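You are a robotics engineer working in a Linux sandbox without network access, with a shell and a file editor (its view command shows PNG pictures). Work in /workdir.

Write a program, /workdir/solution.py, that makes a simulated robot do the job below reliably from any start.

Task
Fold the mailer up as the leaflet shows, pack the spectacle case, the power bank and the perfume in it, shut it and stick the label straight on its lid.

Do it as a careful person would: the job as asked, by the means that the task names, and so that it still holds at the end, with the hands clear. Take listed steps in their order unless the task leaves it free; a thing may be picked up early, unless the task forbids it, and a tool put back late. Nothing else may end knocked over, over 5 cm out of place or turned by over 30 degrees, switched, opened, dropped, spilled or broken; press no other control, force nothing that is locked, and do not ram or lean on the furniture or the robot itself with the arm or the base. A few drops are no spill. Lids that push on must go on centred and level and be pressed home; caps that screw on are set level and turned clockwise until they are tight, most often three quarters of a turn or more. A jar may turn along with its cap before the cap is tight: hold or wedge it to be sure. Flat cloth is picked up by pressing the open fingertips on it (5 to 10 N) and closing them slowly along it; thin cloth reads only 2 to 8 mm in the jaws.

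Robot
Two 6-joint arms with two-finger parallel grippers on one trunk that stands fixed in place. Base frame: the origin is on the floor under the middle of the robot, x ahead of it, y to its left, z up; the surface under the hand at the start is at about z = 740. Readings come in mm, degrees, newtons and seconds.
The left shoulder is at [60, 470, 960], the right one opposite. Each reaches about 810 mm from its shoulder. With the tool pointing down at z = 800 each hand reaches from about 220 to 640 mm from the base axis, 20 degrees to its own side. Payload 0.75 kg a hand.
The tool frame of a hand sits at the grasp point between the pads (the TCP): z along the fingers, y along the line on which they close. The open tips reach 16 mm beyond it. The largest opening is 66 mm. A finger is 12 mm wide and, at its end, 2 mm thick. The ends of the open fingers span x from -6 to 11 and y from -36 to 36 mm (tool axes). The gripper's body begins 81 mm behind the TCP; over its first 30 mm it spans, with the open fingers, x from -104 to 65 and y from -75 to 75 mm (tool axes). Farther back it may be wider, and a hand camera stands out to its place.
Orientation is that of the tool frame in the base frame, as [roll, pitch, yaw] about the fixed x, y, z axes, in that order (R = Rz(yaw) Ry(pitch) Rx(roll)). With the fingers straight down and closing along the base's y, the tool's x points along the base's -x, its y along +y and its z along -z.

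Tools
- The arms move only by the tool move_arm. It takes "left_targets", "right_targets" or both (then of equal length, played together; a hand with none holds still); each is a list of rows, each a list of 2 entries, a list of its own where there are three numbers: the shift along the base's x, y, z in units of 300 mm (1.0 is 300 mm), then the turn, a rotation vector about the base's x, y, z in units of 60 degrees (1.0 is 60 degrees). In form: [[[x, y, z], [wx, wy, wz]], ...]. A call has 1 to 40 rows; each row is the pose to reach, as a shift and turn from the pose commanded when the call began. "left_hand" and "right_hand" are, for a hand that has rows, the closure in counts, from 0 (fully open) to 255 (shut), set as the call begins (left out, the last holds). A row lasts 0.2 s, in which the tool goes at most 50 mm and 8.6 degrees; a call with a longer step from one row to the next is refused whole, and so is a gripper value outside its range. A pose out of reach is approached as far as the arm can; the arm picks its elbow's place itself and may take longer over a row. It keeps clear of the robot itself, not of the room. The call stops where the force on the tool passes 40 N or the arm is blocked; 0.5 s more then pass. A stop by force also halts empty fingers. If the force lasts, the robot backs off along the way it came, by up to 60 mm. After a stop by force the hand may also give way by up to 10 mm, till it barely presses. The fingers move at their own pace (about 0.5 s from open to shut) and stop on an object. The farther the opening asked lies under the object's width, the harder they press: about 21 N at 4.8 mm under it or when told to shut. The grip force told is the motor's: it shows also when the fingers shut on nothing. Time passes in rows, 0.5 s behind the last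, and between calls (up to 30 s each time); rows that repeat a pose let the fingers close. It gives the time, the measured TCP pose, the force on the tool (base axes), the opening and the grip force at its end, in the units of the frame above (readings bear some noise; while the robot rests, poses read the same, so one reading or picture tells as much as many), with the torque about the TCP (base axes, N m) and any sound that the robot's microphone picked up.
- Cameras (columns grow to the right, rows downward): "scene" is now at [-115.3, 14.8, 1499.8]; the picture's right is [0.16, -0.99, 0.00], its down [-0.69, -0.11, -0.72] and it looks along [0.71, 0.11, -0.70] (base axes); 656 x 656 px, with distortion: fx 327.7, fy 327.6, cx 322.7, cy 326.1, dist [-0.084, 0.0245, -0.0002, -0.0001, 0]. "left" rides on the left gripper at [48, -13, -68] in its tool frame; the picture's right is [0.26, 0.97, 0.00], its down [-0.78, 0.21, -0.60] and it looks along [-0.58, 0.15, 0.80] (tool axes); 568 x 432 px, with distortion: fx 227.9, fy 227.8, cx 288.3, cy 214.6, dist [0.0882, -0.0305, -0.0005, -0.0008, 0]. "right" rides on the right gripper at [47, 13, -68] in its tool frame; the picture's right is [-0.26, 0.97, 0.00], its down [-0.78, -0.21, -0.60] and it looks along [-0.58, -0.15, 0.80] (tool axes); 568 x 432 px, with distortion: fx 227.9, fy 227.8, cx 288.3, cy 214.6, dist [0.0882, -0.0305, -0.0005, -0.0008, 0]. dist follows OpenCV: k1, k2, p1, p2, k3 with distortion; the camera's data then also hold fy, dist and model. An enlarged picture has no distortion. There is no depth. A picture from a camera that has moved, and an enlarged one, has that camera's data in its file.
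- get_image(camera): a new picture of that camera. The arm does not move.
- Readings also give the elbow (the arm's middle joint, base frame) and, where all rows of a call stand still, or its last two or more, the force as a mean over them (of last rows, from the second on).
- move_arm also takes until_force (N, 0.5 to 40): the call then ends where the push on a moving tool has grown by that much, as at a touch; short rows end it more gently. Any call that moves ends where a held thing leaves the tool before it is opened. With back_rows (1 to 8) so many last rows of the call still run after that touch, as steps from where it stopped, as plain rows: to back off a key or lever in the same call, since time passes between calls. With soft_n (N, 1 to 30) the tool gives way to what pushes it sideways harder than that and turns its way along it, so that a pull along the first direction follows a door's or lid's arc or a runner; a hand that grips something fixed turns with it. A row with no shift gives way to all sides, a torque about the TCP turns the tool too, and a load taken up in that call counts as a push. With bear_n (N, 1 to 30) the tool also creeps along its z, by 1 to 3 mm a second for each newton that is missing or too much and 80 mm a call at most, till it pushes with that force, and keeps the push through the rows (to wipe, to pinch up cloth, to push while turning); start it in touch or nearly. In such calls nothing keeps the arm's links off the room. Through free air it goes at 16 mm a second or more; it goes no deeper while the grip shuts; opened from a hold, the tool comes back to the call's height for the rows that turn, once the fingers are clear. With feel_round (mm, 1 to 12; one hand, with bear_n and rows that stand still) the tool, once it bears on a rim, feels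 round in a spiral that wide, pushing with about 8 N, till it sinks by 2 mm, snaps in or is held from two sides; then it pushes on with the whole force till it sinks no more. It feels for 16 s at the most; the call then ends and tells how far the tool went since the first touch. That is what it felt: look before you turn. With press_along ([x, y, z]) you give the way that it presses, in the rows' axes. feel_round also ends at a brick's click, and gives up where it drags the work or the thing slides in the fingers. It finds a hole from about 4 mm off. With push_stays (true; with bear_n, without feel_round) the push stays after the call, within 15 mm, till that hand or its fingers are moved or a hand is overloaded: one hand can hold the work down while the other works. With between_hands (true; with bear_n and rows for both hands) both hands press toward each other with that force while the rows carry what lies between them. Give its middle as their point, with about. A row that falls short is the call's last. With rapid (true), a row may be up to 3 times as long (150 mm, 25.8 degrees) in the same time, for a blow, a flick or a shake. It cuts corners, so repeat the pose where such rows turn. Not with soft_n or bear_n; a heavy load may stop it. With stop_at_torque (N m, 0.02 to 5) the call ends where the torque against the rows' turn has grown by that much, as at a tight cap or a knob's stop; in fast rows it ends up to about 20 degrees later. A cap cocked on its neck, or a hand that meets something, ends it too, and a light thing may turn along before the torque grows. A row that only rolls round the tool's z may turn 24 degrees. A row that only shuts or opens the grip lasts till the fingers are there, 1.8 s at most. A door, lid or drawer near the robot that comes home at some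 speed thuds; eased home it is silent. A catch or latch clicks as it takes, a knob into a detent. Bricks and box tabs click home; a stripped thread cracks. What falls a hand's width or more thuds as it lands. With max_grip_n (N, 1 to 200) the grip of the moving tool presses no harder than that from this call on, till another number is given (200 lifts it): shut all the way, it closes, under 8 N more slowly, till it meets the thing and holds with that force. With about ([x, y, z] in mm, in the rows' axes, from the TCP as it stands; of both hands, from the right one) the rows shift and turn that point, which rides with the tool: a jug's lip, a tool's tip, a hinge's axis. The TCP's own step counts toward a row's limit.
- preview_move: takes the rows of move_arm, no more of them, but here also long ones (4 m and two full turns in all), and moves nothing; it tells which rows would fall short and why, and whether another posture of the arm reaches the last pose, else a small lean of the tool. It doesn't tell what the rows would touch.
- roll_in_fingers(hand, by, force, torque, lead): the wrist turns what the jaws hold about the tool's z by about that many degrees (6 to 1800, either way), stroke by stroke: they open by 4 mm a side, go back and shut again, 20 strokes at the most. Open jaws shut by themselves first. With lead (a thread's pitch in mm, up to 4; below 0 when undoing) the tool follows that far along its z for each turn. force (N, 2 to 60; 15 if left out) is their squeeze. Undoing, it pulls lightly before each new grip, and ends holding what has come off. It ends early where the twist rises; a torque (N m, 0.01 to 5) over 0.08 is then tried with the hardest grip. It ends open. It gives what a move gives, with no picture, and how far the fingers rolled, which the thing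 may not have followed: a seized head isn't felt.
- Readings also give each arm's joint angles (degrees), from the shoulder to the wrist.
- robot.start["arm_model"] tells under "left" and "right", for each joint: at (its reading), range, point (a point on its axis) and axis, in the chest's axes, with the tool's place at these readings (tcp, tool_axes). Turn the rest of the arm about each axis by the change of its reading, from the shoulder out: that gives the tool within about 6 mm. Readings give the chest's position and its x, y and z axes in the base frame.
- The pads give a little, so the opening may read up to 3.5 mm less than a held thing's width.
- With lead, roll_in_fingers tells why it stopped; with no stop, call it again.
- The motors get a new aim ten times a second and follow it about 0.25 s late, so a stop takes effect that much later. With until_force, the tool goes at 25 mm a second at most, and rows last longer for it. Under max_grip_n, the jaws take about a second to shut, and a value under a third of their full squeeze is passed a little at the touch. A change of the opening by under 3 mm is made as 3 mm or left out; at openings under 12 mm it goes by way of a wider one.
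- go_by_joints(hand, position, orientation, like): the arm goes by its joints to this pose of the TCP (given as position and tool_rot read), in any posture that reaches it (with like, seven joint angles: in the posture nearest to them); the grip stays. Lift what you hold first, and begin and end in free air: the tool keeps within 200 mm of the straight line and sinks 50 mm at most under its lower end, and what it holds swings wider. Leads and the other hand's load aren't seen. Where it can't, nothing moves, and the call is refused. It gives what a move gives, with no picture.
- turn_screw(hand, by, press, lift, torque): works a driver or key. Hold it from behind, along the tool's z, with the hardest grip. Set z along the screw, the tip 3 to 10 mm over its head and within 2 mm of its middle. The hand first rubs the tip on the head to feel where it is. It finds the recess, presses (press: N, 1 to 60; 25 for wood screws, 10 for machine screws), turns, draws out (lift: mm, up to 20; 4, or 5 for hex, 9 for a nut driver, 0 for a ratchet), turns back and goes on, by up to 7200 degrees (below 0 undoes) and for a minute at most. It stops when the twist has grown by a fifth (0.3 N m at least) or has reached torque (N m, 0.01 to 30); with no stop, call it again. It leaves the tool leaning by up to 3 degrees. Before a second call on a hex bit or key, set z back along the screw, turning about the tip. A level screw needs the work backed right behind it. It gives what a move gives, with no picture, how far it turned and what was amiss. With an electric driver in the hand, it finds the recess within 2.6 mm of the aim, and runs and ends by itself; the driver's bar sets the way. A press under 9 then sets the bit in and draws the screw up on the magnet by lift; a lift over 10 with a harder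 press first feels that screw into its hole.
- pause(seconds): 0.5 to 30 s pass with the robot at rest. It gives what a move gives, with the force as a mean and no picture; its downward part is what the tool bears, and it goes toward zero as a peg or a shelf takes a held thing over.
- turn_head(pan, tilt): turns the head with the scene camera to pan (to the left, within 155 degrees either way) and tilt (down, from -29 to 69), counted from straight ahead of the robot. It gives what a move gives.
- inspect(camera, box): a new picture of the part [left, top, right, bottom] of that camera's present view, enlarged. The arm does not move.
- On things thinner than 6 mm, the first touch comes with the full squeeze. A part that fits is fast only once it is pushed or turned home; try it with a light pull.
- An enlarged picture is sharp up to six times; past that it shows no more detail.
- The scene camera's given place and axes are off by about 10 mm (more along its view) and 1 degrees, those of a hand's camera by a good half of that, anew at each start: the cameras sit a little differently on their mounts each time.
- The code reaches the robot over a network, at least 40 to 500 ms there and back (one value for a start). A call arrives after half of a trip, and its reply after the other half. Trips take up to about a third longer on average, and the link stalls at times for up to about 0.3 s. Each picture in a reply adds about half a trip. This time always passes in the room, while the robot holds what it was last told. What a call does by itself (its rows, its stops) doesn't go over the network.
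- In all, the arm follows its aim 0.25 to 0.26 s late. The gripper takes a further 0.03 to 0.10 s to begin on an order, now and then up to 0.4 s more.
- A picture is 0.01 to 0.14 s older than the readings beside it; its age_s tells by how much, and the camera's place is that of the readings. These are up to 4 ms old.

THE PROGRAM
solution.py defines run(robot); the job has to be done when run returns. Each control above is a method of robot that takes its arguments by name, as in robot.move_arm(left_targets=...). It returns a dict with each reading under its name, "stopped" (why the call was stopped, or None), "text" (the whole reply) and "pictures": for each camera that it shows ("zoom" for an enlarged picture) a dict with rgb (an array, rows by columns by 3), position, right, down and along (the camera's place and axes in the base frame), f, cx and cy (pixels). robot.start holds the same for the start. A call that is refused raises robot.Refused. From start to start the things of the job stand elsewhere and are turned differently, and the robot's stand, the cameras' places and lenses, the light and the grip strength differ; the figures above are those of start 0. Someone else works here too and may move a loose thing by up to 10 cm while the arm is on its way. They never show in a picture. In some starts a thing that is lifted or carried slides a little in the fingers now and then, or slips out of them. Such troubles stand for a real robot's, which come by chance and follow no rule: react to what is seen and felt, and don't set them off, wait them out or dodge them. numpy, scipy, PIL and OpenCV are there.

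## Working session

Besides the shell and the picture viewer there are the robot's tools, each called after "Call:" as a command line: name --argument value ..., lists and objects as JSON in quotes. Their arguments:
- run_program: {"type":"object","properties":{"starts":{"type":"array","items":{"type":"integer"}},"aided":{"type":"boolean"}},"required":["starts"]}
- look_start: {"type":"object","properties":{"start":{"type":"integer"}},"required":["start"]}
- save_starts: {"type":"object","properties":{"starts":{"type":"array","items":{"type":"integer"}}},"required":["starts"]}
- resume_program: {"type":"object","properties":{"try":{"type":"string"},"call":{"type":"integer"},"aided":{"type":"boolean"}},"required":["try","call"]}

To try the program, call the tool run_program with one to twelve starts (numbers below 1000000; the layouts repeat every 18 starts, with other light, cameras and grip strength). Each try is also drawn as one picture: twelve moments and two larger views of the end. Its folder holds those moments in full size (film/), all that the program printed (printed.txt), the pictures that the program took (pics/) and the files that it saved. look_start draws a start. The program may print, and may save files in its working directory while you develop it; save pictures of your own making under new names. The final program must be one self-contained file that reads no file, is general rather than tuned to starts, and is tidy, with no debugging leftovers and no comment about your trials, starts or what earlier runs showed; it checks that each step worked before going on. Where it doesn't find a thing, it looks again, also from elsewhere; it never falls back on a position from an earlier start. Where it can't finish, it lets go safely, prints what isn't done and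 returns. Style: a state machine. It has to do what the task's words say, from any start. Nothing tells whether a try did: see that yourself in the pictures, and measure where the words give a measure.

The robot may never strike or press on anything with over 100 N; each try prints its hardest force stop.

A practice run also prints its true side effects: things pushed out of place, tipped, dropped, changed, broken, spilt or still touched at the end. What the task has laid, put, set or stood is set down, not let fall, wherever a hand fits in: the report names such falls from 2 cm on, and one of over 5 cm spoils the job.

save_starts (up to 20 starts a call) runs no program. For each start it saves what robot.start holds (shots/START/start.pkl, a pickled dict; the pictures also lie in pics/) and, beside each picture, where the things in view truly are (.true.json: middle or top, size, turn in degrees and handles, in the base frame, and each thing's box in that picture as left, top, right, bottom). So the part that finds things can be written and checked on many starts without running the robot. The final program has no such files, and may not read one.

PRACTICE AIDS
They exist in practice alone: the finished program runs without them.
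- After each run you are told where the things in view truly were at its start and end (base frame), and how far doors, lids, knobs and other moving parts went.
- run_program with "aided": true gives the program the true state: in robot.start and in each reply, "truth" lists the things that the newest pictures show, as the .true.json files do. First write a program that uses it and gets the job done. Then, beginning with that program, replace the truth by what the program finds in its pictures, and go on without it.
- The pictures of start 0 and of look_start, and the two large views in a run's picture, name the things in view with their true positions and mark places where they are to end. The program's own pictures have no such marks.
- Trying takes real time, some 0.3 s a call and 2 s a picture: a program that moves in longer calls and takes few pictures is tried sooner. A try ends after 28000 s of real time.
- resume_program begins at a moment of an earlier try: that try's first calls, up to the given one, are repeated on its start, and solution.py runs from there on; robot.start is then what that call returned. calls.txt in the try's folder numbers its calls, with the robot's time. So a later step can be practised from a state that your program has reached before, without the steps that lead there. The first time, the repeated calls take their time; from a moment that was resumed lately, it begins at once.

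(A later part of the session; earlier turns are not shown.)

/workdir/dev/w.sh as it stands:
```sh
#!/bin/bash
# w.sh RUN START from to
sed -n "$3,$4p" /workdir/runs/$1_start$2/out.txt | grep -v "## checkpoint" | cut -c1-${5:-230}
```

```bash
cd /workdir/dev && cat fold.py
```

```text
# ---------------------------------------------------------------- folding

def curve(table):
    """The function that joins the points of a table by straight lines."""
    return lambda x: np.interp(x, list(table), list(table.values()))


def arc(start, end, step=8.0):
    return np.linspace(start, end, int(abs(end - start) / step) + 2)


class Crease:
    """A point on a crease, with the way out along the unfolded panel, that panel's inner normal and the crease's length."""

    def __init__(self, origin, out, length, up=UP):
        self.origin, self.out, self.length, self.up = vec(*origin), vec(*out), length, vec(*up)

    def turn(self, angle):
        return rot(np.cross(self.out, self.up) * angle)

    def point(self, angle, radius, behind=0.0):
        """A point of the folded panel, or this far behind its middle plane."""
        return self.origin + self.turn(angle) @ (self.out * radius - self.up * behind)

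    def carry(self, angle, point):
        return self.origin + (point - self.origin) @ self.turn(angle).T

    def polar(self, point):
        """The angle and the radius at which a point lies."""
        out, up = (point - self.origin) @ self.out, (point - self.origin) @ self.up
        return vec(np.degrees(np.arctan2(up, out)), np.hypot(out, up))

    def force(self, angle, radius, inward=0.0):
        """The force that folds the panel on, together with one toward the crease."""
        return self.turn(angle) @ (self.up * self.length * (0.5 + angle / 140) / radius - self.out * inward)

    def fork(self, lean, side=1):
        """Tool axes for an open gripper whose working finger is the outer one; its tip leans toward the crease."""
        return self.turn(-lean) @ axes(-self.up, self.out * side)


def back(y):
    return Crease((59, y, CARD / 2), (1, 0, 0), 190)


def front(y):
    return Crease((-59, y, CARD / 2), (-1, 0, 0), 190)


def flank(x):
    return Crease((x, 98, CARD / 2), (0, 1, 0), 120)


INNER = FINGER * [1, -1, 1]     # the tip of the other finger
PAD = vec(0, 0, 6)


class Folder(Setup):
    """Folds the blank up."""

    def __init__(self, robot):
        super().__init__(robot)
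        self.left, self.right = self.hands = [Hand(self, name) for name in HANDS]
        self.holding = dict.fromkeys(HANDS)     # the part of the mailer that each hand has hold of

    def drag(self, goal):
        """Slides the mailer to a place with a hand on each side flap."""
        rig, start = self.rig, self.box
        R, spot = leaning(-60, 12), vec(40 if self.angles["back"] < 10 else 24, 140, CARD + 2)

        def both(point, force=0.0, **options):
            rig.move({hand.name: [hand.pose(point, R)] for hand in self.hands},
                     push=dict.fromkeys(HANDS, -force * UP), **options)

        rig.move({hand.name: rig.by_joints(hand.name, hand.pose(spot + vec(0, 30, 90), R)) for hand in self.hands},
                 grip=dict.fromkeys(HANDS, SHUT))
        both(spot + UP * 6)
        both(spot, 6, step=4)
        by = vec(*(goal.origin - start.origin)[:2], goal.angle - start.angle)
        paths = {name: [] for name in HANDS}
        for share in np.linspace(0.25, 1, 4):
            self.box = start.changed(by * [share, min(1, 2 * share), share])
            for hand in self.hands:
                paths[hand.name].append(hand.pose(spot, R))
        rig.move(paths, step=10, push={name: -7 * UP + 5 * unit(paths[name][-1][0] - self.arms[name].aim[0])
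                                       for name in HANDS})
        both(spot, 4)
        say('   dragged', *[hand.where() for hand in self.hands])
        rig.move({hand.name: [hand.pose(hand.where() + vec(-4, 0, 10), R)] for hand in self.hands}, step=6)
        both(spot + vec(-5, 50, 100))

    def clear(self, *hands):
        """Takes hands out of the scene camera's way."""
        self.rig.move({hand.name: self.rig.by_joints(hand.name, pose_at(vec(self.box.origin[0] - 20, SIDE[hand.name] * 300, 900),
                                                                        Rz(SIDE[hand.name] * -90) @ Ry(-20) @ DOWN @ Rz(SIDE[hand.name] * -90)))
                       for hand in hands or self.hands})

    def pry(self, hand, crease, radius, pinch, height, slant=0.0, side=1):
        """Raises a flat panel by pressing a fingertip against its edge, whose normal is turned by slant. Gives the
        height to which the edge came along."""
        normal, finger = Rz(slant) @ crease.out, FINGER * [1, side, 1]

        def stop(t, out=1.0, up=0.0):
            point = crease.point(t, radius) + crease.turn(t) @ normal * out
            return point + UP * (level - CARD / 2 + up), Rz(slant) @ crease.fork(15 - 0.2 * t, side)

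        def outside():
            point = hand.where(finger) + UP * (CARD / 2 - level)
            t = crease.polar(point)[0]
            return (point - crease.point(t, radius)) @ crease.turn(t) @ normal

        level, log = 0.5, []
        hand.travel(stop(0, 7, 70), stop(0, 7, 8), offset=finger, grip=OPEN)
        hand.settle(finger)
        hand.go(stop(0, 7), offset=finger, push=-4 * UP, step=4)
        level, edge = hand.where(finger)[2], outside()
        log.append((level, edge))
        for force in (4, 7, 10, 13):
            hand.go(stop(0, 0), offset=finger, push=-force * normal - (3 + force / 6) * UP, step=3, braced=0.75)
            edge, before = outside(), edge
            log.append((hand.where(finger)[2], edge))
            if force > 4 and edge < 3.5 and before - edge < 0.8:
                break
        level, reached = min(level, hand.where(finger)[2]), 0.0
        for lift in (0, 2, 5, 10, *range(14, height + 30, 4)):
            t = np.degrees(np.arcsin(min(lift, reached + 10) / radius))
            lifting = (crease.force(t, radius) + UP * (1.5 + 0.5 * max(0, lift - reached - 10))) * min(1, lift / 6)
            hand.go(stop(t, edge), offset=finger, step=9, braced=0.85, push=lifting - crease.turn(t) @ normal * pinch)
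            log.append((hand.where(finger)[2], outside()))
            if outside() < edge - 10:
                break
            reached = hand.where(finger)[2] - level
            if reached > height:
                break
        say('   pry', ' '.join(f'{z:.1f}/{o:.1f}' for z, o in log))
        self.mark('pried', hand, finger)
        hand.go(stop(t, 3), stop(t * 0.6, 14), offset=finger, step=12, braced=0.7)
        return reached

    def sweep(self, hand, crease, start, end, radius, tool, inward, run_up):
        """Slips a fingertip under a panel that has been pried up, or behind one that stands beyond the starting angle,
        and folds the panel on. The fingertip's radius and the tool's axes go by the angle."""
        finger, level = INNER, 0.0

        def stop(t, out=0.0, up=0.0):
            point = crease.point(t, radius(t) + out, min(3, t / 5))
            return (*point[:2], max(point[2], level) + up), tool(t)

        if start:
            hand.travel(stop(start, 0, 70), stop(start), offset=finger, grip=OPEN)
        else:
            hand.travel(stop(0, run_up, 20), stop(0, run_up, 6), offset=finger, grip=OPEN)
            hand.go(stop(0, run_up, -1), offset=finger, push=-4 * UP, step=4)
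            level = hand.where(finger)[2] + 2.4
            hand.go(stop(0, run_up), offset=finger)
            hand.settle(finger)
            say('   level', level - 2.4, hand.where(finger))
            level += 0.8
            hand.go(stop(0), offset=finger, step=8, push=UP)
        self.mark('under', hand, finger)
        hand.go(*map(stop, arc(start, end)), offset=finger, step=radius(end) / 7, rest=1, braced=0.7,
                push=[crease.force(t, radius(t), np.interp(t, (25, 50), (inward, 0))) for t in arc(start, end)])
        self.mark('swept', hand, finger)
        return stop

    # The back wall

    def lift_lid(self):
        self.right.hold(100, 55, leaning(-70, 40, 165), force=20)
        self.pry(self.left, Crease((122, 110, CARD / 2), (1, 0, 0), 173), 100.6, 10, 40, 20, side=-1)
        self.right.let_go(40)
        self.mark('lid', self.left, INNER)

    def raise_back_wall(self):
        hand, crease = self.left, back(102)
        turn, pitch, lean = curve({15: 20, 50: 0}), curve({35: 40, 110: 10}), curve({5: 8, 45: 37})
        self.right.hold(-30, -5, leaning(-82, 40, 165), force=16)
        stop = self.sweep(hand, crease, 0, 120, curve({0: 146, 32: 133, 75: 103}),
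                          lambda t: Rz(turn(t)) @ Ry(pitch(t)) @ leaning(-90, lean(t), 180), 0, 24)
        hand.go(*map(stop, arc(120, 40, 14)[1:]), offset=INNER, step=30, braced=0.7)
        self.rig.shift(hand.name, self.box.way(15, 70, 5))
        self.right.let_go()

    # The front wall

    def wall_grip(self):
        """The stop at which a hand pinches the upright front wall."""
        return front(43).point(90, 22), leaning(-90, 24, 180)

    def hold_base(self):
        if self.holding["right"] != "base":
            self.right.hold(40, 50, leaning(-96, 31, -135), force=20)
            self.holding["right"] = "base"

    def lift_front_wall(self):
        self.hold_base()
        self.pry(self.left, front(-25), 62.5, 12, 35, side=-1)

    def raise_front_wall(self):
        hand, crease = self.left, front(22)
        R = crease.turn(-20) @ leaning(-90, 15)
        self.hold_base()
        stop = self.sweep(hand, crease, 25 if self.angles["front"] > 50 else 0, 140,
                          curve({0: 57, 30: 52, 64: 48, 140: 48, 170: 52}), lambda t: R, 4, 12)
        for t, force in ((152, 12), (160, 17), (163, 20), (165, 23), (166, 26)):
            hand.go(stop(t), offset=INNER, step=5, push=-force * UP, rest=1)
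            self.mark('pressed', hand, INNER)
            if np.linalg.norm(hand.arm.force) > 31:
                break
        hand.go(*map(stop, arc(160, 75, 16)), offset=INNER, step=14, braced=0.7)
        hand.rise(130)
        self.right.let_go(130)
        self.holding["right"] = None

    def take_front_wall(self, hand):
        """Pinches the front wall and presses it down; if the other hand had it, that one lets go."""
        point, R = self.wall_grip()
        if self.holding[hand.name] != "front":
            hand.travel((point - R[:, 2] * 70, R), (point, R), grip=30)
            hand.settle()
            self.rig.grip(hand.name, SHUT)
            self.holding[hand.name] = "front"
        hand.go((point, R), push=-14 * UP)
        for other in self.hands:
            if other is not hand and self.holding[other.name] == "front":
                self.leave_front_wall(other)

    def leave_front_wall(self, hand):
        point, R = self.wall_grip()
        hand.go((point, R))
        hand.go((point, R), grip=48, rest=2)
        hand.go((point + vec(0, 10, 60), R), (point + vec(0, 40, 130), R))
        self.holding[hand.name] = None

    # The ears

    def fold_front_ear(self, hand):
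        """Leads the ear round with the inner finger and squeezes it against the wall."""
        crease, R = Crease((-59, 95, 30), (0, 1, 0), 57, up=(1, 0, 0)), leaning(-90, 24)
        start = crease.point(-65, 42)
        hand.travel((start + UP * 70, R), (start, R), offset=FINGER, grip=OPEN)
        hand.go(*[(crease.point(t, 37), R) for t in arc(-60, 140, 16)], offset=FINGER, step=12)
        self.mark('led', hand, FINGER)
        hand.go(((-55, 64, 30), R), grip=15, rest=2, step=8)
        self.mark('squeezed', hand)
        hand.go(*[(crease.point(t, 37), R) for t in arc(140, 60, 20)], (crease.point(60, 37) + UP * 70, R), offset=FINGER,
                grip=OPEN, step=16)
        hand.go(((-20, 180, 120), R))

    def fold_back_ear(self, hand, rest):
        """Sweeps the ear up and over with the outer finger, following the wall as it gives."""
        wall, radius = curve({0: rest, 40: rest + 5, 90: rest, 170: rest - 8}), curve({0: 47, 40: 42, 90: 36, 170: 38})

        def crease(t):
            return Crease(back(95).point(wall(t), 26), (0, 1, 0), 57, up=back(0).turn(wall(t)) @ UP)

        def stop(t, by=(0, 0, 0)):
            return crease(t).point(t, radius(t), 4) + by, Ry(-14) @ flank(0).fork(curve({0: 25, 90: 10, 170: 18})(t))

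        low = 6 - stop(0)[0][2]
        hand.travel(stop(0, (0, 20, 80)), stop(0, (0, 15, low)), offset=FINGER, grip=OPEN)
        hand.settle(FINGER)
        hand.go(stop(0, (0, 0, low)), offset=FINGER, step=10)
        self.mark('under', hand, FINGER)
        hand.go(*map(stop, arc(0, 162, 12)), offset=FINGER, step=7, rest=1, push=[crease(t).force(t, 40) for t in arc(0, 162, 12)])
        self.mark('over', hand, FINGER)
        hand.go(*map(stop, arc(162, 70, 20)), stop(70, (0, 10, 70)), offset=FINGER, step=16)
        hand.go(stop(70, (-20, 100, 70)), offset=FINGER)

    # The side walls

    def carry(self, hand, stop, goal, force=14.0):
        """Slides the mailer to a place by the hand that pinches it."""
        hand.go(stop, push=-2 * UP)
        self.box = goal
        hand.go(stop, step=18, turn=5, push=-2 * UP)
        hand.go(stop, push=-force * UP)

    def raise_side(self, hand, holder, held, tilted, pitch, meanwhile):
        """While the holder tilts the mailer, gets the outer finger under the side flap; then curls the flap up and over,
        and pins the mailer down by it for a while."""
        def stop(y, z, lean=34):
            return (-10, y, z), Ry(-np.interp(y, (120, 200), (pitch, 0))) @ flank(0).fork(lean)

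        holder.go(tilted, step=12)
        hand.travel(stop(243, 70, 28), stop(240, 4), offset=FINGER, grip=OPEN)
        hand.settle(FINGER)
        hand.go(stop(222, 4), stop(214, 11), offset=FINGER, step=7)
        self.mark('under', hand, FINGER)
        holder.go(held, step=10, turn=4)
        holder.go(held, push=-14 * UP)
        self.mark('down', hand, FINGER)
        way = [(200, 36), (182, 64), (152, 90), (118, 102), (85, 99), (66, 86), (58, 66)]
        push = [(0, -1.5, 1), (0, -1.5, 1), (0, -1.5, 0), (0, -2, 0), (0, -2, -1), (0, -1.5, -2), (0, 0, -3)]
        hand.go(*[stop(*point) for point in way], offset=FINGER, step=11, push=push, braced=0.7)
        self.mark('curled', hand, FINGER)
        meanwhile()
        hand.go(*[stop(*point) for point in way[-2:1:-1]], stop(165, 150), offset=FINGER, step=22)

    def ear_grip(self, wall):
        return back(95).point(wall, 12, -36), Ry(-np.interp(wall, (30, 86), (-18, 27))) @ flank(0).fork(0, -1)

    def take_back_ear(self, hand):
        if self.holding[hand.name] == "front":
            self.leave_front_wall(hand)
        if self.holding[hand.name] != "ear":
            point, R = self.ear_grip(self.angles["back"])
            hand.travel((point - R[:, 2] * 90, R), (point, R), offset=PAD, grip=30)
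            hand.settle(PAD)
            self.rig.grip(hand.name, SHUT)
            self.holding[hand.name] = "ear"
            self.mark('took ear', hand, PAD)

    def draw_back_wall(self, hand, end):
        """Draws the back wall up by its ear; once it is upright, the fingertips press on the base."""
        start, self.angles["back"] = self.angles["back"], end
        forward, down = curve({0: 1, 15: 2, 50: 0}), curve({35: 3, 55: 8, 80: 9, 86: 18})
        hand.go(*map(self.ear_grip, arc(start, end)), offset=PAD, step=6,
                push=[(-forward(t - start), 0, -down(t)) for t in arc(start, end)])
        self.mark('drawn', hand, PAD)

    def leave_back_ear(self, hand):
        point, R = self.ear_grip(88)
        hand.go((point + UP * 3, R), offset=PAD)
        hand.go((point + UP * 3, R), offset=PAD, grip=24, rest=1)
        hand.go((point - R[:, 2] * 70, R), (point - R[:, 2] * 90 + vec(0, 50, 30), R), offset=PAD)
        self.holding[hand.name] = None

    def roll_grip(self, lean=0, pitch=22):
        return (-8, 94.5, 25), Ry(-pitch) @ flank(0).fork(lean)

    def roll_side(self, hand, raise_wall):
        """Rolls the inner wall over with the far finger while the near one backs the outer wall, and squeezes."""
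        def stop(y, z, lean):
            return (-10, y, z), Ry(-22) @ flank(0).fork(lean)

        hand.travel(stop(172, 150, 36), stop(170, 92, 36), offset=INNER, grip=OPEN)
        hand.go(stop(135, 97, 38), stop(112, 101, 40), offset=INNER, step=11, push=(0, -1.5, 0), braced=0.7)
        self.mark('r112', hand, INNER)
        raise_wall()
        for y, z, push in ((80, 97, (0, -2, -1)), (62, 84, (0, -1.5, -2)), (84, 72, (0, -1, -4)), (62, 80, (0, -1.5, -2))):
            hand.go(stop(y, z, 42), offset=INNER, step=11, push=push, braced=0.7)
            self.mark(f'r{z}', hand, INNER)
        for near, far in (((100, 43), (54, 64)), ((100, 35), (58, 45)), ((100, 28), (69, 30)), ((100, 22), (82, 21))):
            across = vec(*near) - far
            hand.go(stop(*(vec(*near) + far) / 2, np.degrees(np.arctan2(-across[1], across[0]))),
                    grip=np.linalg.norm(across), step=10, push=-3 * UP, braced=0.7)
            self.mark('roll', hand)
        hand.go(self.roll_grip(), grip=SHUT, rest=3)
        self.mark('squeezed', hand)

    def take_roll(self, hand):
        if self.holding[hand.name] != "roll":
            point, R = self.roll_grip()
            hand.travel((point - R[:, 2] * 80 + vec(0, 50, 10), R), (point - R[:, 2] * 65, R), (point, R), grip=36)
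            hand.settle()
            self.rig.grip(hand.name, SHUT)
            hand.go((point, R), push=-8 * UP)
            self.holding[hand.name] = "roll"

    def leave_roll(self, hand):
        point, R = self.roll_grip()
        hand.go((point, R))
        hand.go((point, R), grip=30, rest=1)
        hand.go((point - R[:, 2] * 65, R), (point - R[:, 2] * 80 + vec(0, 50, 10), R))
        self.holding[hand.name] = None

    def latch(self, hand, heard):
        """Rocks the pinched roll till its tabs click. Leaning out lifts them over the base; where they hang too high
        already, the jaws lean out loosely and take a new grip. Leaning in then sinks the tabs into their slots."""
        for lean in (9, 12, 12):
            if hand.arm.gap < 9.2:
                hand.go(self.roll_grip(), grip=20, rest=1)
                hand.go(self.roll_grip(lean), turn=3)
            for angle, down in ((lean, 0), (0, 4), (-9, 12), (0, 8)):
                hand.go(self.roll_grip(angle), grip=SHUT, rest=2, turn=3, push=-down * UP)
                self.mark(f'lean{angle}', hand)
                if self.rig.clicks >= heard + 2:
                    hand.go(self.roll_grip(), turn=3, push=-8 * UP)
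                    self.holding[hand.name] = "roll"
                    return
        raise Trouble(f"the {hand.name} wall's tabs do not click")
```

```bash
cd /workdir/dev && cat job.py job0.py
```

```text
# ---------------------------------------------------------------- the state machine

# Where the mailer is to stand for each stage (x, y, turn), and the zones round it (x from, x to, y from, y to, in its
# axes) that its flaps and the hands then need.
FLAPS, WALLS = (-56, 56, -228, 228), (-62, 70, -105, 105)
STANDS = {"back wall": ((315, 0, 20), (FLAPS, (59, 295, -140, 140))),
          "front wall": ((414, 10, -2), (FLAPS, (-110, 80, -240, 0))),
          "left side": ((390, -5, -16), (FLAPS, (-30, 60, 0, 275))),
          "right flap": ((390, 125, 16), (WALLS, (-20, 70, -344, 0))),
          "right roll": ((390, 75, 16), (WALLS, (-90, 20, -285, 0))),
          "packing": ((380, 20, 0), (WALLS,))}

# What a state does; and after trouble: the creases to look at, the part that a hand keeps hold of lest the mailer tip
# over, and the state in which to go on, if another.
State = namedtuple("State", "action creases held fallback", defaults=[None, None, None])


class Job(Labeller):
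    """Each state does one step and checks it. After trouble the hands withdraw and the step is tried anew."""

    def __init__(self, robot):
        super().__init__(robot)
        self.stands = {}

    def do_plan(self):
        """Chooses places for the mailer that keep clear of the goods and the label's feeder."""
        edge = np.array([(a, b, 0) for t in np.linspace(-0.5, 0.5, 15) for s in (-0.5, 0.5) for a, b in ((t, s), (s, t))])
        things = np.vstack([self.seek_good(good).at(edge * good.size) for good in GOODS]
                           + [self.seek_label().at(edge * [120, 118, 0] + [51, 0, 0])])
        self.park(*HANDS)

        def clearance(place, zones):
            x, y, _ = place.local(things).T
            return min(np.max([x0 - x, x - x1, y0 - y, y - y1], 0).min() for x0, x1, y0, y1 in zones)

        for stage, (usual, zones) in STANDS.items():
            places = [Place(*usual).changed((0, y, 0)) for y in sorted(range(-40, 61, 5), key=abs)]
            self.stands[stage] = max(places, key=lambda place: min(15, clearance(place, zones)))
            say('   stand', stage, self.stands[stage].origin, clearance(self.stands[stage], zones))

    def bring_blank(self, stage, *creases):
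        """Drags the blank till it lies near its place."""
        for _ in range(3):
            if self.box.near(self.stands[stage], 14, 4):
                return
            self.drag(self.stands[stage])
            self.see(*creases)
        require(self.box.near(self.stands[stage], 30, 8), "the mailer does not slide")

    def bring_box(self, hand, grip, stage, force, *creases):
        """Slides the mailer to its place by the hand that pinches it."""
        self.carry(hand, grip, self.stands[stage], force)
        self.see(*creases)
        require(self.box.near(self.stands[stage], 25, 7), "the mailer does not slide")

    def do_lid_edge(self):
        for _ in range(5):
            self.bring_blank("back wall", "lid")
            if self.angles["lid"] + self.angles["back"] >= 2.5:
                return
            self.lift_lid()
            self.see("lid")
        require(self.angles["lid"] >= 2.5, "the lid has fallen back flat")

    def do_back_wall(self):
        self.raise_back_wall()
        self.clear()
        self.expect({"back": (26, 70)})

    def do_front_edge(self):
        self.bring_blank("front wall", "back")
        for _ in range(4):
            if self.angles["front"] >= 9:
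                return
            self.lift_front_wall()
            self.see("front", "back")
        require(self.angles["front"] >= 6, "the front wall has fallen back flat")

    def do_front_wall(self):
        self.raise_front_wall()
        self.clear()
        self.angles.update({f"{side} front ear": -41.0 for side in HANDS})
        self.expect({"front": (77, 104)}, "back", "left front ear", "right front ear")

    def do_front_ear(self, side):
        hand, holder = self.pair(side)
        self.take_front_wall(holder)
        self.fold_front_ear(hand)
        self.expect({f"{side} front ear": (72, 108)}, "back")

    def do_back_ear(self, side):
        hand, holder = self.pair(side)
        self.take_front_wall(holder)
        self.fold_back_ear(hand, self.angles["back"])
        self.expect({f"{side} back ear": (68, 108)}, "back")

    def do_left_flap(self):
        holder, hinge, (point, R) = self.right, Crease((59, 45, 0), (-1, 0, 0), 0), self.wall_grip()
        self.take_front_wall(holder)
        self.bring_box(holder, (point, R), "left side", 14, "back")
        self.raise_side(self.left, holder, (point, R), (hinge.carry(16, point), hinge.turn(16) @ R), 8,
                        lambda: self.take_back_ear(holder))
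        self.expect({"left outer": (30, 70), "left top": (15, 70)})

    def do_left_roll(self):
        holder, heard = self.right, self.rig.clicks
        self.take_back_ear(holder)
        self.draw_back_wall(holder, 68)
        self.roll_side(self.left, lambda: self.draw_back_wall(holder, 88))
        self.latch(self.left, heard)
        self.leave_back_ear(holder)
        self.rolled("left")

    def do_right_flap(self):
        holder, hinge, (point, R) = self.left, Crease((0, 99.4, 0), (0, -1, 0), 0), self.roll_grip()
        self.take_roll(holder)
        self.bring_box(holder, (point, R), "right flap", 10, "back", "lid")
        self.raise_side(self.right, holder, (point, R), (hinge.carry(7, vec(*point)), self.roll_grip(10)[1]), 19, lambda: None)
        self.expect({"right outer": (30, 70), "right top": (15, 70)})

    def do_right_roll(self):
        heard = self.rig.clicks
        self.take_roll(self.left)
        self.bring_box(self.left, self.roll_grip(), "right roll", 14, "right outer", "right top")
        self.roll_side(self.right, lambda: None)
        self.latch(self.right, heard)
        self.leave_roll(self.right)
        self.rolled("right")

    def rolled(self, side):
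        self.angles.update({"front": 90.0, "back": 90.0, f"{side} front ear": 90.0, f"{side} back ear": 90.0,
                            f"{side} outer": 90.0, f"{side} top": 85.0, f"{side} inner": 95.0})

    def do_place(self):
        self.take_roll(self.left)
        self.carry(self.left, self.roll_grip(), self.stands["packing"], 4)
        self.leave_roll(self.left)
        self.clear()
        self.expect({"left outer": (80, 100), "right outer": (80, 100)}, "lid")
        self.park(*HANDS)

    def do_pack(self, good):
        put = self.take_good(good)
        self.put_good(good, put)
        for _ in range(2):
            aside = self.check_packed(good)
            say('   aside', aside)
            if abs(aside) + good.size[0] / 2 < 78 or good is not GOODS[-1]:
                return
            self.shift_packed(good, put, aside)

    def do_wing(self, side):
        hand, holder = self.pair(side)
        self.fold_wing(hand, holder, self.angles["lid"])
        self.clear()
        self.expect({f"{side} wing": (78, 108)}, "lid")

    def do_tuck(self):
        self.hold_rim(self.right)
        self.crease_tuck(self.left, self.angles["lid"])
        self.expect({"tuck": (28, 62)}, "lid")

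    def do_shut(self):
        self.hold_rim(self.right)
        self.steer_tuck(self.left, self.angles["lid"], self.angles["tuck"])
        self.right.let_go(130)
        self.holding["right"] = None
        self.clear()
        self.check_shut()

    def do_peel(self):
        self.park(*HANDS)
        self.peel_label()

    def do_lay(self):
        self.lay_label(self.aim_label())

    def do_press(self):
        self.press_label()
        self.park(*HANDS)
        self.check_label()

    def pair(self, side):
        """The hand on a side and the other one."""
        return self.hands[::SIDE[side]]

    def withdraw(self, keep=(), held=None):
        """Lets go of everything, but for what the hands to keep are carrying and a part that is to stay held, and takes
        the hands off the mailer."""
        self.rig.take(self.robot.pause(seconds=1.5))
        if self.arms["left"].gap < 12:
            self.taken.pop("left", None)
        hands = [hand for hand in self.hands if not held or self.holding[hand.name] != held]
        for hand in hands:
            (p, R), name = hand.arm.pose(), hand.name
            hand.arm.trim = np.zeros(3)
            self.rig.go(name, (p, R))
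            if name in self.taken:
                hand.rise(150, step=12)
                if name not in keep:
                    self.put_back(name)
            elif p[2] < TABLE + 150:
                self.rig.grip(name, min(OPEN, hand.arm.gap + 20), max_grip_n=200)
                self.rig.go(name, (p - R[:, 2] * 30 + UP * 20, R), step=12)
                hand.rise(150, step=20)
            self.holding[name] = None
            self.rig.jump(name, hand.arm.aim)
        if self.box:
            self.clear(*[hand for hand in hands if hand.name not in self.taken])

    def recover(self, state):
        self.withdraw(["right"], state.held)
        if state.creases is not None:
            self.see(*state.creases)

    def states(self):
        """The states by name, in their order."""
        ears = (("front", self.do_front_ear), ("back", self.do_back_ear))
        return {
            "find the mailer": State(self.survey),
            "calibrate": State(self.calibrate, fallback="find the mailer"),
            "find the other things": State(self.do_plan),
            "lift the lid": State(self.do_lid_edge, ["lid"]),
            "raise the back wall": State(self.do_back_wall, ["back", "lid"], fallback="lift the lid"),
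            "lift the front wall": State(self.do_front_edge, ["front", "back"]),
            "raise the front wall": State(self.do_front_wall, ["front", "back"], fallback="lift the front wall"),
            **{f"fold the {side} {end} ear": State(partial(action, side), ["back", f"{side} {end} ear"], "front")
               for side in HANDS[::-1] for end, action in ears},
            "raise the left flap": State(self.do_left_flap, ["back", "left outer", "left top"], "front"),
            "roll the left wall": State(self.do_left_roll, ["left outer", "left top"], "ear"),
            "raise the right flap": State(self.do_right_flap, ["right outer", "right top"]),
            "roll the right wall": State(self.do_right_roll, ["right outer", "right top"]),
            "place the mailer": State(self.do_place, ["lid"]),
            **{f"pack the {good.name}": State(partial(self.do_pack, good), ["lid"]) for good in GOODS},
            **{f"fold the {side} wing": State(partial(self.do_wing, side), ["lid", f"{side} wing"]) for side in HANDS},
            "fold the tuck": State(self.do_tuck, ["lid", "tuck"]),
            "shut the lid": State(self.do_shut, ["lid", "tuck"]),
            "peel the label": State(self.do_peel, []),
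            "lay the label": State(self.do_lay),
            "press the label on": State(self.do_press),
        }

    def run(self, step="find the mailer"):
        states, troubles, recovering = self.states(), Counter(), False
        order = [*states, "done"]
        while step != "done":
            try:
                if recovering:
                    self.recover(states[step])
                    step, recovering = states[step].fallback or step, False
                else:
                    self.enter(step)
                    states[step].action()
                    step = order[order.index(step) + 1]
            except (Trouble, self.robot.Refused) as trouble:
                say(f"TROUBLE {step}: {trouble}")
                self.mark('trouble', self.left)
                troubles[step] += 1
                recovering = True
                if troubles[step] >= TRIES:
                    with suppress(Trouble, self.robot.Refused):
                        self.withdraw()
                    print(f"Stopped, as {trouble}. Not done: " + ", ".join(order[order.index(step):-1]) + ".")
                    return
        print("The mailer is folded, packed, shut and labelled.")


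# ---------------------------------------------------------------- the job

# Where each hand looks at the blank from: fingertip x, y, z by the blank's axes; heading, lean and roll of the left hand.
STATIONS = ((70, 90, 170, -60, 10, -90), (40, 120, 130, -90, 40, -90), (-40, 40, 110, -40, 45, -50),
            (130, 60, 120, -130, 40, -130), (20, 20, 100, -90, 25, -150), (-30, 180, 110, -60, 20, -40),
            (150, 10, 110, -70, 35, -80), (0, 200, 100, -100, 45, -110), (-60, 0, 120, -20, 30, -110),
            (60, 100, 80, -80, 5, -30))


class Setup:
    """Finds the blank and learns from it where the hands and the cameras truly are."""

    def __init__(self, robot):
        self.robot, self.rig = robot, Rig(robot)
        self.arms = self.rig.arms
        self.box, self.angles = None, dict.fromkeys(WHOLE, 0.0)
        self.covers = {}        # the corners, in the mailer's axes, of what lies in it or on it

    def park(self, *hands):
        self.rig.move({hand: self.rig.by_joints(hand, (vec(270, 440 * SIDE[hand], 1040), DOWN)) for hand in hands})

    def views(self, hand, middle, half):
        """Pictures of the table on a hand's side: first the scene camera's, then that hand's from several places."""
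        self.park(hand)
        yield self.rig.look("scene", middle, half)
        for x, y in ((270, 440), (250, 270), (360, 400)):
            self.rig.go(hand, *self.rig.by_joints(hand, (vec(x, y * SIDE[hand], 1010), DOWN)))
            yield self.rig.look(hand)

    def survey(self):
        for hand in HANDS:
            self.rig.jump(hand, self.arms[hand].pose())
        self.park(*HANDS)
        for pan, tilt in ((5, 56), (25, 50), (-20, 50)):
            self.rig.take(self.robot.turn_head(pan=pan, tilt=tilt))
            self.box, score = find_blank(self.rig.look("scene"))
            if score > 0.5:
                return
        raise Trouble("the flat mailer is not in sight")

    def stations(self, hand):
        """The poses from which a hand looks at the blank, each drawn toward its shoulder as far as its reach asks."""
        s, home = SIDE[hand], unit((shoulder(hand) - self.box.origin) * [1, 1, 0])
        for x, y, z, heading, lean, roll in STATIONS:
            p, R = pose_at(self.box.at(x, s * y, z), leaning(s * heading, lean, s * roll))
            far = np.linalg.norm(p - R[:, 2] * HAND_LENGTH - shoulder(hand)) > 480
            poses = [(p + home * by, R) for by in ((0, 30, 60, 90, 120) if far else (0,))]
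            yield from [pose for pose in poses if self.arms[hand].room(*pose) >= 8 and off_platform(pose) > 10][:1]

    def calibrate(self):
        rig, rough, sightings = self.rig, self.box, []
        for hand in HANDS:
            arm, own = self.arms[hand], []
            for pose in self.stations(hand):
                before = arm.aim
                try:
                    rig.go(hand, *rig.by_joints(hand, pose))
                except Halt:
                    rig.jump(hand, before)
                    continue
                arm.learn_sag()
                view = rig.look(hand)
                if own:
                    sighting = Sighting(view, self.box, (30, 20, 12, 6, 3, 2) if len(own) < 3 else (12, 6, 3, 2))
                else:
                    sighting = Sighting(view, find_blank(view)[0] or self.box, (45, 30, 20, 12, 6, 3, 2))
                if sighting.count < 40:
                    continue
                own.append(sighting)
                self.box, misses = adjust_arms(self.arms, sightings + own, self.box, rough)
                arm.aim = arm.pose(arm.aim_q)
            if len(own) < 5:
                raise Trouble(f"the {hand} hand's camera does not see the mailer well")
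            sightings += own
            self.park(hand)
        say('cal', misses)
        self.box, misses = adjust_arms(self.arms, [s for s, miss in zip(sightings, misses) if miss < 5], self.box, rough)
        say('cal', misses)
        for arm in self.arms.values():
            arm.aim = arm.pose(arm.aim_q)
        view = rig.look("scene", self.box.at(90, 0, 0), 290)
        seen = find_blank(view)[0]
        require(seen and seen.near(rough, 15, 5), "the mailer has moved")
        pose = self.box.camera_seeing(seen, view.pose)
        view.pose = pose
        by = fit_outline(view, lambda v: view.project(self.box.at(FLAT_EDGES), moved(pose, v)), vec(30, 30, 30, 2, 2, 2),
                         (20, 10, 5, 2))[0]
        pose = moved(pose, by)
        rig.scene_error = np.r_[pose[0] - view.told[0], rotvec(pose[1] @ view.told[1].T)]
        rig.scene.pose = moved(rig.scene.told, rig.scene_error)
        if np.linalg.norm(rig.scene_error[:3]) > 45 or np.linalg.norm(rig.scene_error[3:]) > 4 or np.median(misses) > 2:
            raise Trouble("the cameras do not agree on where the mailer is")

    def see(self, *creases):
        """Measures where the mailer is and how the named creases stand. Gives what the picture shows."""
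        shape = Shape(self.box, self.angles)
        for margin in (50, 150):
            points = shape.points()
            low, high = points.min(0), points.max(0)
            view = self.rig.look("scene", (low + high) / 2, max(180, (high - low).max() / 2) + margin)
            seen = Evidence(view, [self.box.at(corners) for corners in self.covers.values()])
            shape = seen.measure(shape, creases)
            self.seen(shape, creases, seen.misfit(shape))
            if seen.misfit(shape) < 0.1:
                self.box, self.angles = shape.place, shape.angles
                return seen
        raise Trouble("the mailer does not look as it should")

    def expect(self, limits, *creases):
        """Checks by sight that creases stand within limits, and measures others along with them."""
        self.angles.update({name: np.mean(limit) for name, limit in limits.items()})
        self.see(*creases, *limits)
        for name, (low, high) in limits.items():
            if not low <= self.angles[name] <= high:
                raise Trouble(f"the {name} crease stands at {self.angles[name]:.0f} degrees")
```

```bash
cd /workdir/dev && ./w.sh 079 10 78 110 260 | sed 's/[a-z]*=[-0-9]*? //g'; echo ------; ./w.sh 079 17 78 150 260 | sed 's/[a-z]*=[-0-9]*? //g'
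```

```text
   see 45 [409.7  10.5  -0.2] [12.7  5.5  0.3] 0.007 back=32/32? left back ear=83/84 tilt 0
## 11 raise the left flap 427.2 fw=90 lbe=84 lfe=87 rbe=84 rfe=86
   see 46 [391.4  -4.7 -15.4] [13.4  6.3  0.3] 0.008 back=35/34 tilt 0
   under l [ -9.2 215.7  10.3] F [ 1.4 -0.  -2.5] g 65.9
   down l [ -7.7 215.4  11.8] F [ 2.8  0.6 -2.4] g 65.9
   curled 47 l [-8.4 63.2 66.9] F [-5.6  5.   7.9] g 65.9 fw=90 lbe=96 lfe=90 liw=26 low=90 lwt=71 rbe=84 rfe=86 row=1 [381. -13. -16.] t 0
   took ear 48 r [47.9 96.8 37.6] F [-0.9  2.1  0.6] g 1.9 bw=32 fw=90 lfe=90 liw=22 low=90 lwt=75 rbe=90 rfe=86 [382. -10. -16.] t 0
   see 49 [393.   -4.4 -14.9] [12.   4.6  0.6] 0.027 left outer=53/90? left top=51/43 tilt 0
## 12 roll the left wall 474.5 bw=32 fw=90 liw=11 lwt=43 rbe=90 rfe=86
   drawn r [30.9 96.2 26.9] F [ 3.3 -4.5  6.9] g 1.9
   r112 l [-12.  109.9 100.3] F [-4.   1.8  1.6] g 65.9
   drawn r [30.1 95.9 23.3] F [ 1.1  2.8 32.5] g 1.9
   r97 l [-12.4  77.1  96.5] F [-3.3  2.6  3.2] g 65.9
   r84 l [-12.   61.2  83.4] F [-3.4  2.8  4.5] g 65.9
   r72 50 l [-14.9  72.5  76.2] F [ 2.2 -4.6  6.7] g 65.9 bw=63 lbe=86 lfe=89 liw=38 low=83 lwt=55 rbe=91 rfe=85 [380.  -8. -15.] t 0
   r80 l [-13.4  61.3  78. ] F [-1.   1.6 -2.8] g 65.9
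   roll l [-5.5 81.5 59. ] F [-3.6  3.1  5.8] g 50.2
   roll l [-2.5 79.1 53.8] F [-9.3  7.6 20. ] g 43.8
   roll l [-1.3 82.2 52.5] F [-15.9  11.5  28.3] g 35.2
   STOP 326 stopped in row 1 (left hand): the force on the tool passed its limit at 40 N (the readings are from after the stop); the commanded pose is now the measured one
TROUBLE roll the left wall: stopped in row 1 (left hand): the force on the tool passed its limit at 40 N (the readings are from after the stop); the commanded pose is now the measured one
   trouble 51 l [ 1.7 82.2 54.3] F [-1.4  0.3  4.3] g 34.6 fw=91 lbe=90 lfe=91 liw=107 low=90 lwt=16 rbe=90 rfe=85 [383.  -9. -16.] t 0
   see 52 [411.2  -8.4 -19.6] [27.2  0.6 -3.7] 0.156 left outer=51/52? left top=60/32? tilt 0
   see 53 [410.   -8.1 -19.6] [26.   0.9 -3.7] 0.171 left outer=46/52? left top=98/32? tilt 0
TROUBLE roll the left wall: the mailer does not look as it should
   trouble 54 l [-97.4 288.5 161. ] F [ 3.3 -0.7 -1.2] g 52.5 bw=63 fw=91 lbe=84 lid=8 rbe=90 rfe=85 row=1 [384.  -9. -16.] t 0
END roll the left wall lfe=88 liw=61 low=52 lwt=32 rbe=84 rfe=85?
real 815 robot 520.0 calls 347
------
   under l [ 88.  146.5   6.8] F [-4.4  4.1  5.3] g 66.1
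   over 47 l [77.3 58.5 26.2] F [-4.   4.2  2.2] g 66.1 bw=33 fw=89 lbe=172 lfe=87 llw=7 lid=6 rbe=83 [414.  16.  -5.] t 0
   see 48 [412.3  18.5  -4.9] [-1.7  2.5  0.5] 0.001 back=33/33? left back ear=90/92 tilt 0
## 11 raise the left flap 465.5 fw=89 lbe=92 lfe=87 llw=7 rbe=83 rfe=87?
   see 49 [387.3 -27.1 -15.1] [-0.7  2.9  0.5] 0.000 back=37/37 tilt 0
   under l [-10.5 217.6   8.8] F [ 0.6 -0.  -2.4] g 66.1
   down l [ -9.8 217.6   9.8] F [-0.2 -0.9 -2.8] g 66.1
   curled 50 l [-1.4 68.1 79. ] F [-11.1  12.5  20.9] g 65.5 bw=45 fw=90 lbe=109 lfe=121 liw=13 low=91 lwt=58 rbe=83 [390. -33. -18.] t 0
   took ear 51 r [49.8 98.3 36.1] F [1.7 1.6 7.8] g 2.0 bw=48 fw=90 lbe=118 lfe=113 liw=9 low=91 lwt=72 rbe=90 rfe=87 [392. -35. -17.] t 0
   see 52 [389.1 -31.5 -15.2] [-0.9  2.5  0.5] 0.022 left outer=52/91? left top=40/41 tilt 0
## 12 roll the left wall 511.3 bw=48 liw=2 lwt=41 lid=6 rbe=90 rfe=87 rlw=1
   drawn r [31.4 95.7 26.6] F [ 2.6 -3.   7.2] g 1.7
   r112 l [-11.  112.5 100.6] F [-3.6  2.   1.6] g 66.1
   drawn r [25.4 95.6 16.2] F [ 0.2  3.  26.2] g 2.0
   r97 l [-7.3 88.7 95. ] F [-3.9  5.5  3. ] g 65.8
   r84 l [-5.9 70.7 84.3] F [-2.3  4.3  4.5] g 65.8
   r72 53 l [-12.   78.3  74.7] F [ 1.8 -2.8  5.4] g 66.1 bw=92 lbe=92 lfe=89 liw=10 llw=-1 low=79 lwt=86 rbe=89 rfe=87 [389. -34. -17.] t 0
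   r80 l [-14.6  61.3  76.8] F [ 0.2  0.6 -1.9] g 66.1
   roll l [-3.7 84.9 61. ] F [-1.   2.5  4.1] g 50.2
   roll l [-7.7 82.2 41.2] F [-2.9  1.7  4.1] g 42.0
   STOP 326 stopped in row 2 (left hand): the held thing left the tool; the commanded pose is now the measured one
   TEXT 326 stopped in row 2 (left hand): the held thing left the tool; the commanded pose is now the measured one
   roll l [-6.1 85.1 36.4] F [-1.6  0.2  2.7] g 29.6
   roll l [-4.2 89.  34.8] F [-3.9  2.1  8.1] g 22.3
   squeezed 54 l [-4.6 93.6 31.4] F [ 5.1 -4.3 -4.6] g 8.1 bw=91 lbe=90 lfe=90 liw=112 llw=4 low=90 lwt=68 rbe=88 [390. -36. -17.] t 0
   lean9 l [-4.8 93.9 32.5] F [ 4.7 -5.8 -1.2] g 10.7
   lean0 l [-5.  95.1 32. ] F [-3.7  2.2  3.8] g 8.1
   lean-9 l [-6.3 95.  31. ] F [-5.3  5.3 11.4] g 10.1
   lean0 l [-6.4 94.7 31. ] F [ 4.9 -4.4  2.3] g 8.1
   lean12 l [-3.  94.6 33.9] F [ 6.6 -4.4  0. ] g 12.8
   lean0 l [-3.1 96.3 33.1] F [-2.2  3.2  2.1] g 8.1
   lean-9 l [-4.5 96.1 32.1] F [-4.7  4.9 12.9] g 10.1
   lean0 l [-4.4 95.8 31.9] F [ 5.6 -4.7  3. ] g 8.1
   lean12 l [-3.5 94.9 33.4] F [ 6.  -5.6  0.6] g 12.8
   lean0 l [-3.6 96.7 32.5] F [-5.   4.1  6. ] g 8.1
   lean-9 l [-4.7 96.8 31.7] F [-5.7  5.5 11.6] g 10.1
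   lean0 l [-4.3 96.2 31.3] F [ 4.6 -4.4  3.2] g 8.1
TROUBLE roll the left wall: the left wall's tabs do not click
   trouble 55 l [-4.3 96.2 31.3] F [ 4.6 -4.4  3.2] g 8.1 bw=91 lbe=90 lfe=90 liw=111 llw=4 low=90 lwt=69 rbe=87 [389. -32. -18.] t 0
   see 56 [389.6 -27.8 -17.6] [-0.4  4.2  0.7] 0.042 left outer=55/52? left top=103/47? tilt 0
## 13 roll the left wall 577.6 bw=92 fw=90 lbe=89 rbe=86 rlw=1 row=1
   drawn r [27.4 95.3 23.1] F [ 0.5 -0.5  0. ] g 1.7
   r112 l [-11.4 107.7 102. ] F [-2.8  0.   1.9] g 66.1
   drawn r [20.2 95.5 14.6] F [-2.1  1.7 18.5] g 1.7
   r97 l [ -6.5  85.2 100.2] F [-2.7  3.9  5.3] g 66.1
   r84 l [-11.8  63.3  81.8] F [-2.6  3.4  2.5] g 66.1
   r72 57 l [-15.5  75.3  73.2] F [ 1.2 -2.9  5. ] g 66.1 bw=92 lbe=89 lfe=87 liw=69 llw=3 low=57 lwt=49 rbe=87 [387. -29. -20.] t 0
   r80 l [-12.   62.7  77.9] F [-0.7  2.5 -2.9] g 66.1
   roll l [-3.7 86.3 52.8] F [-0.3  3.6  1.7] g 50.8
   roll l [ 0.9 84.9 53.7] F [-9.1 10.5 19.4] g 44.4
   roll l [ 1.5 83.2 50.7] F [-10.3   8.2  24. ] g 34.5
   roll l [ 1.1 83.3 51. ] F [-13.6  10.4  29.4] g 33.9
   squeezed 58 l [ 1.  84.5 51.9] F [ 0.2 -1.8 14.4] g 29.3 bw=92 lbe=90 lfe=90 liw=144 llw=10 low=88 lwt=-12 rbe=88 [387. -31. -20.] t 0
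   lean9 l [ 0.4 86.5 53.4] F [-6.2  3.3 18.7] g 24.1
   lean0 l [ 1.3 85.9 51.4] F [-12.7   6.9  27.3] g 23.2
   lean-9 l [ 1.5 87.3 48.5] F [-3.7  3.1 29.2] g 21.2
   lean0 l [ 1.3 91.8 42.8] F [ 6.  -3.9 13.8] g 10.7
   lean12 l [ 1.3 91.7 41.4] F [ 4.1 -3.1  6.9] g 11.6
   lean0 l [ 1.9 93.2 40.1] F [-1.5  3.  16.1] g 8.1
   lean-9 l [ 2.  93.6 39.1] F [-1.4  3.8 22.3] g 9.6
   lean0 l [ 0.7 93.1 38.8] F [ 7.6 -4.2 10.3] g 8.1
   lean12 l [-9.2 94.2 24.1] F [ 5.6 -5.4 -0.5] g 12.8
   lean0 l [-9.1 96.6 22.8] F [-5.5  3.2  4.3] g 8.1
   lean-9 l [-10.3  96.9  21.5] F [-7.8  7.9 13.8] g 11.3
   lean0 l [-10.7  95.7  21.3] F [ 5.8 -5.5  2.6] g 8.1
TROUBLE roll the left wall: the left wall's tabs do not click
   trouble 59 l [-10.7  95.7  21.3] F [ 5.8 -5.5  2.6] g 8.1 bw=91 fw=91 lbe=90 lfe=90 liw=120 low=90 lwt=60 rbe=87 [387. -28. -20.] t 0
END roll the left wall lfe=88 liw=85 low=51 lwt=22 rbe=83 rlw=1
real 1068 robot 648.0 calls 401
```

```bash
cd /workdir/dev && cat ov.py v.py; ls ../runs/079_start10 | head -20; ls ../runs/079_start10/pics | head -100 | tr '\n' ' '; python3 ov.py 3 520 079_10:47 079_10:48 079_10:50 079_10:51 079_17:50 079_17:51 079_17:53 079_17:54 079_17:55
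```

```text
# ov.py run_start:idx ... -> overlays
__name__='x'; exec(open('t30.py').read())
ims=[];names=[];C={}
for a in sys.argv[3:]:
    r,i=a.split(':'); r=r.replace('_','_start'); L=C[r]=C.get(r) or load(r); l=L[int(i)]; v=View(l['pic'])
    ims.append(overlay(v,Shape(Place(*l['shape'][0]),l['shape'][1])) if 'shape' in l else v.rgb); names.append(a+' '+l['name'])
sheet(ims,int(sys.argv[1]),int(sys.argv[2]),'/workdir/pics/v.png',names)
import sys,pickle,glob,numpy as np,cv2
from PIL import Image
sys.path.insert(0,'/workdir/dev')
def load(run):
    if '_' in str(run): return pickle.load(open(f'/workdir/runs/{run}/log.pkl','rb'))
    d=glob.glob(f'/workdir/runs/{int(run):03d}_*')[0]
    return pickle.load(open(d+'/log.pkl','rb'))
def sheet(ims,cols,w,out,names=None):
    T=[]
    for i,im in enumerate(ims):
        im=cv2.resize(np.ascontiguousarray(im),(w,int(im.shape[0]*w/im.shape[1])),interpolation=cv2.INTER_AREA)
        if names: cv2.putText(im,str(names[i]),(3,14),cv2.FONT_HERSHEY_SIMPLEX,0.5,(255,255,0),1,cv2.LINE_AA)
        T.append(im)
    rows=[]
    for i in range(0,len(T),cols):
        r=T[i:i+cols]; h=max(t.shape[0] for t in r)
        r=[np.pad(t,((0,h-t.shape[0]),(0,0),(0,0))) for t in r]+[np.zeros((h,w,3),np.uint8)]*(cols-len(r))
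        rows.append(np.hstack(r))
    Image.fromarray(np.vstack(rows)).save(out)
if __name__=='__main__':
    L=load(sys.argv[1]); cols=int(sys.argv[2]); w=int(sys.argv[3])
    idx=eval(sys.argv[4]) if len(sys.argv)>4 else range(len(L))
    sheet([L[i]['pic']['rgb'] for i in idx],cols,w,'/workdir/pics/v.png',[f"{i} {L[i]['name']}" for i in idx])
    print(len(L))
calls.txt
ck_1.txt
ck_10.txt
ck_11.txt
ck_12.txt
ck_2.txt
ck_3.txt
ck_4.txt
ck_5.txt
ck_6.txt
ck_7.txt
ck_8.txt
ck_9.txt
film
film.png
log.pkl
out.txt
pics
printed.txt
solution.py
000_left.json 000_left.png 000_right.json 000_right.png 000_scene.json 000_scene.png 006_scene.json 006_scene.png 009_left.json 009_left.png 012_left.json 012_left.png 014_left.json 014_left.png 017_left.json 017_left.png 019_left.json 019_left.png 022_left.json 022_left.png 024_left.json 024_left.png 027_left.json 027_left.png 031_right.json 031_right.png 033_right.json 033_right.png 036_right.json 036_right.png 039_right.json 039_right.png 041_right.json 041_right.png 044_right.json 044_right.png 046_right.json 046_right.png 049_right.json 049_right.png 051_right.json 051_right.png 054_zoom.json 054_zoom.png 057_zoom.json 057_zoom.png 059_zoom.json 059_zoom.png 061_zoom.json 061_zoom.png 064_zoom.json 064_zoom.png 076_zoom.json 076_zoom.png 105_zoom.json 105_zoom.png 110_zoom.json 110_zoom.png 121_zoom.json 121_zoom.png 150_zoom.json 150_zoom.png 155_zoom.json 155_zoom.png 170_zoom.json 170_zoom.png 177_zoom.json 177_zoom.png 187_zoom.json 187_zoom.png 212_zoom.json 212_zoom.png 214_zoom.json 214_zoom.png 237_zoom.json 237_zoom.png 239_zoom.json 239_zoom.png 250_zoom.json 250_zoom.png 262_zoom.json 262_zoom.png 274_zoom.json 274_zoom.png 278_zoom.json 278_zoom.png 288_zoom.json 288_zoom.png 291_zoom.json 291_zoom.png 307_zoom.json 307_zoom.png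 310_zoom.json 310_zoom.png 320_zoom.json 320_zoom.png 323_zoom.json 323_zoom.png 329_zoom.json 329_zoom.png 
```

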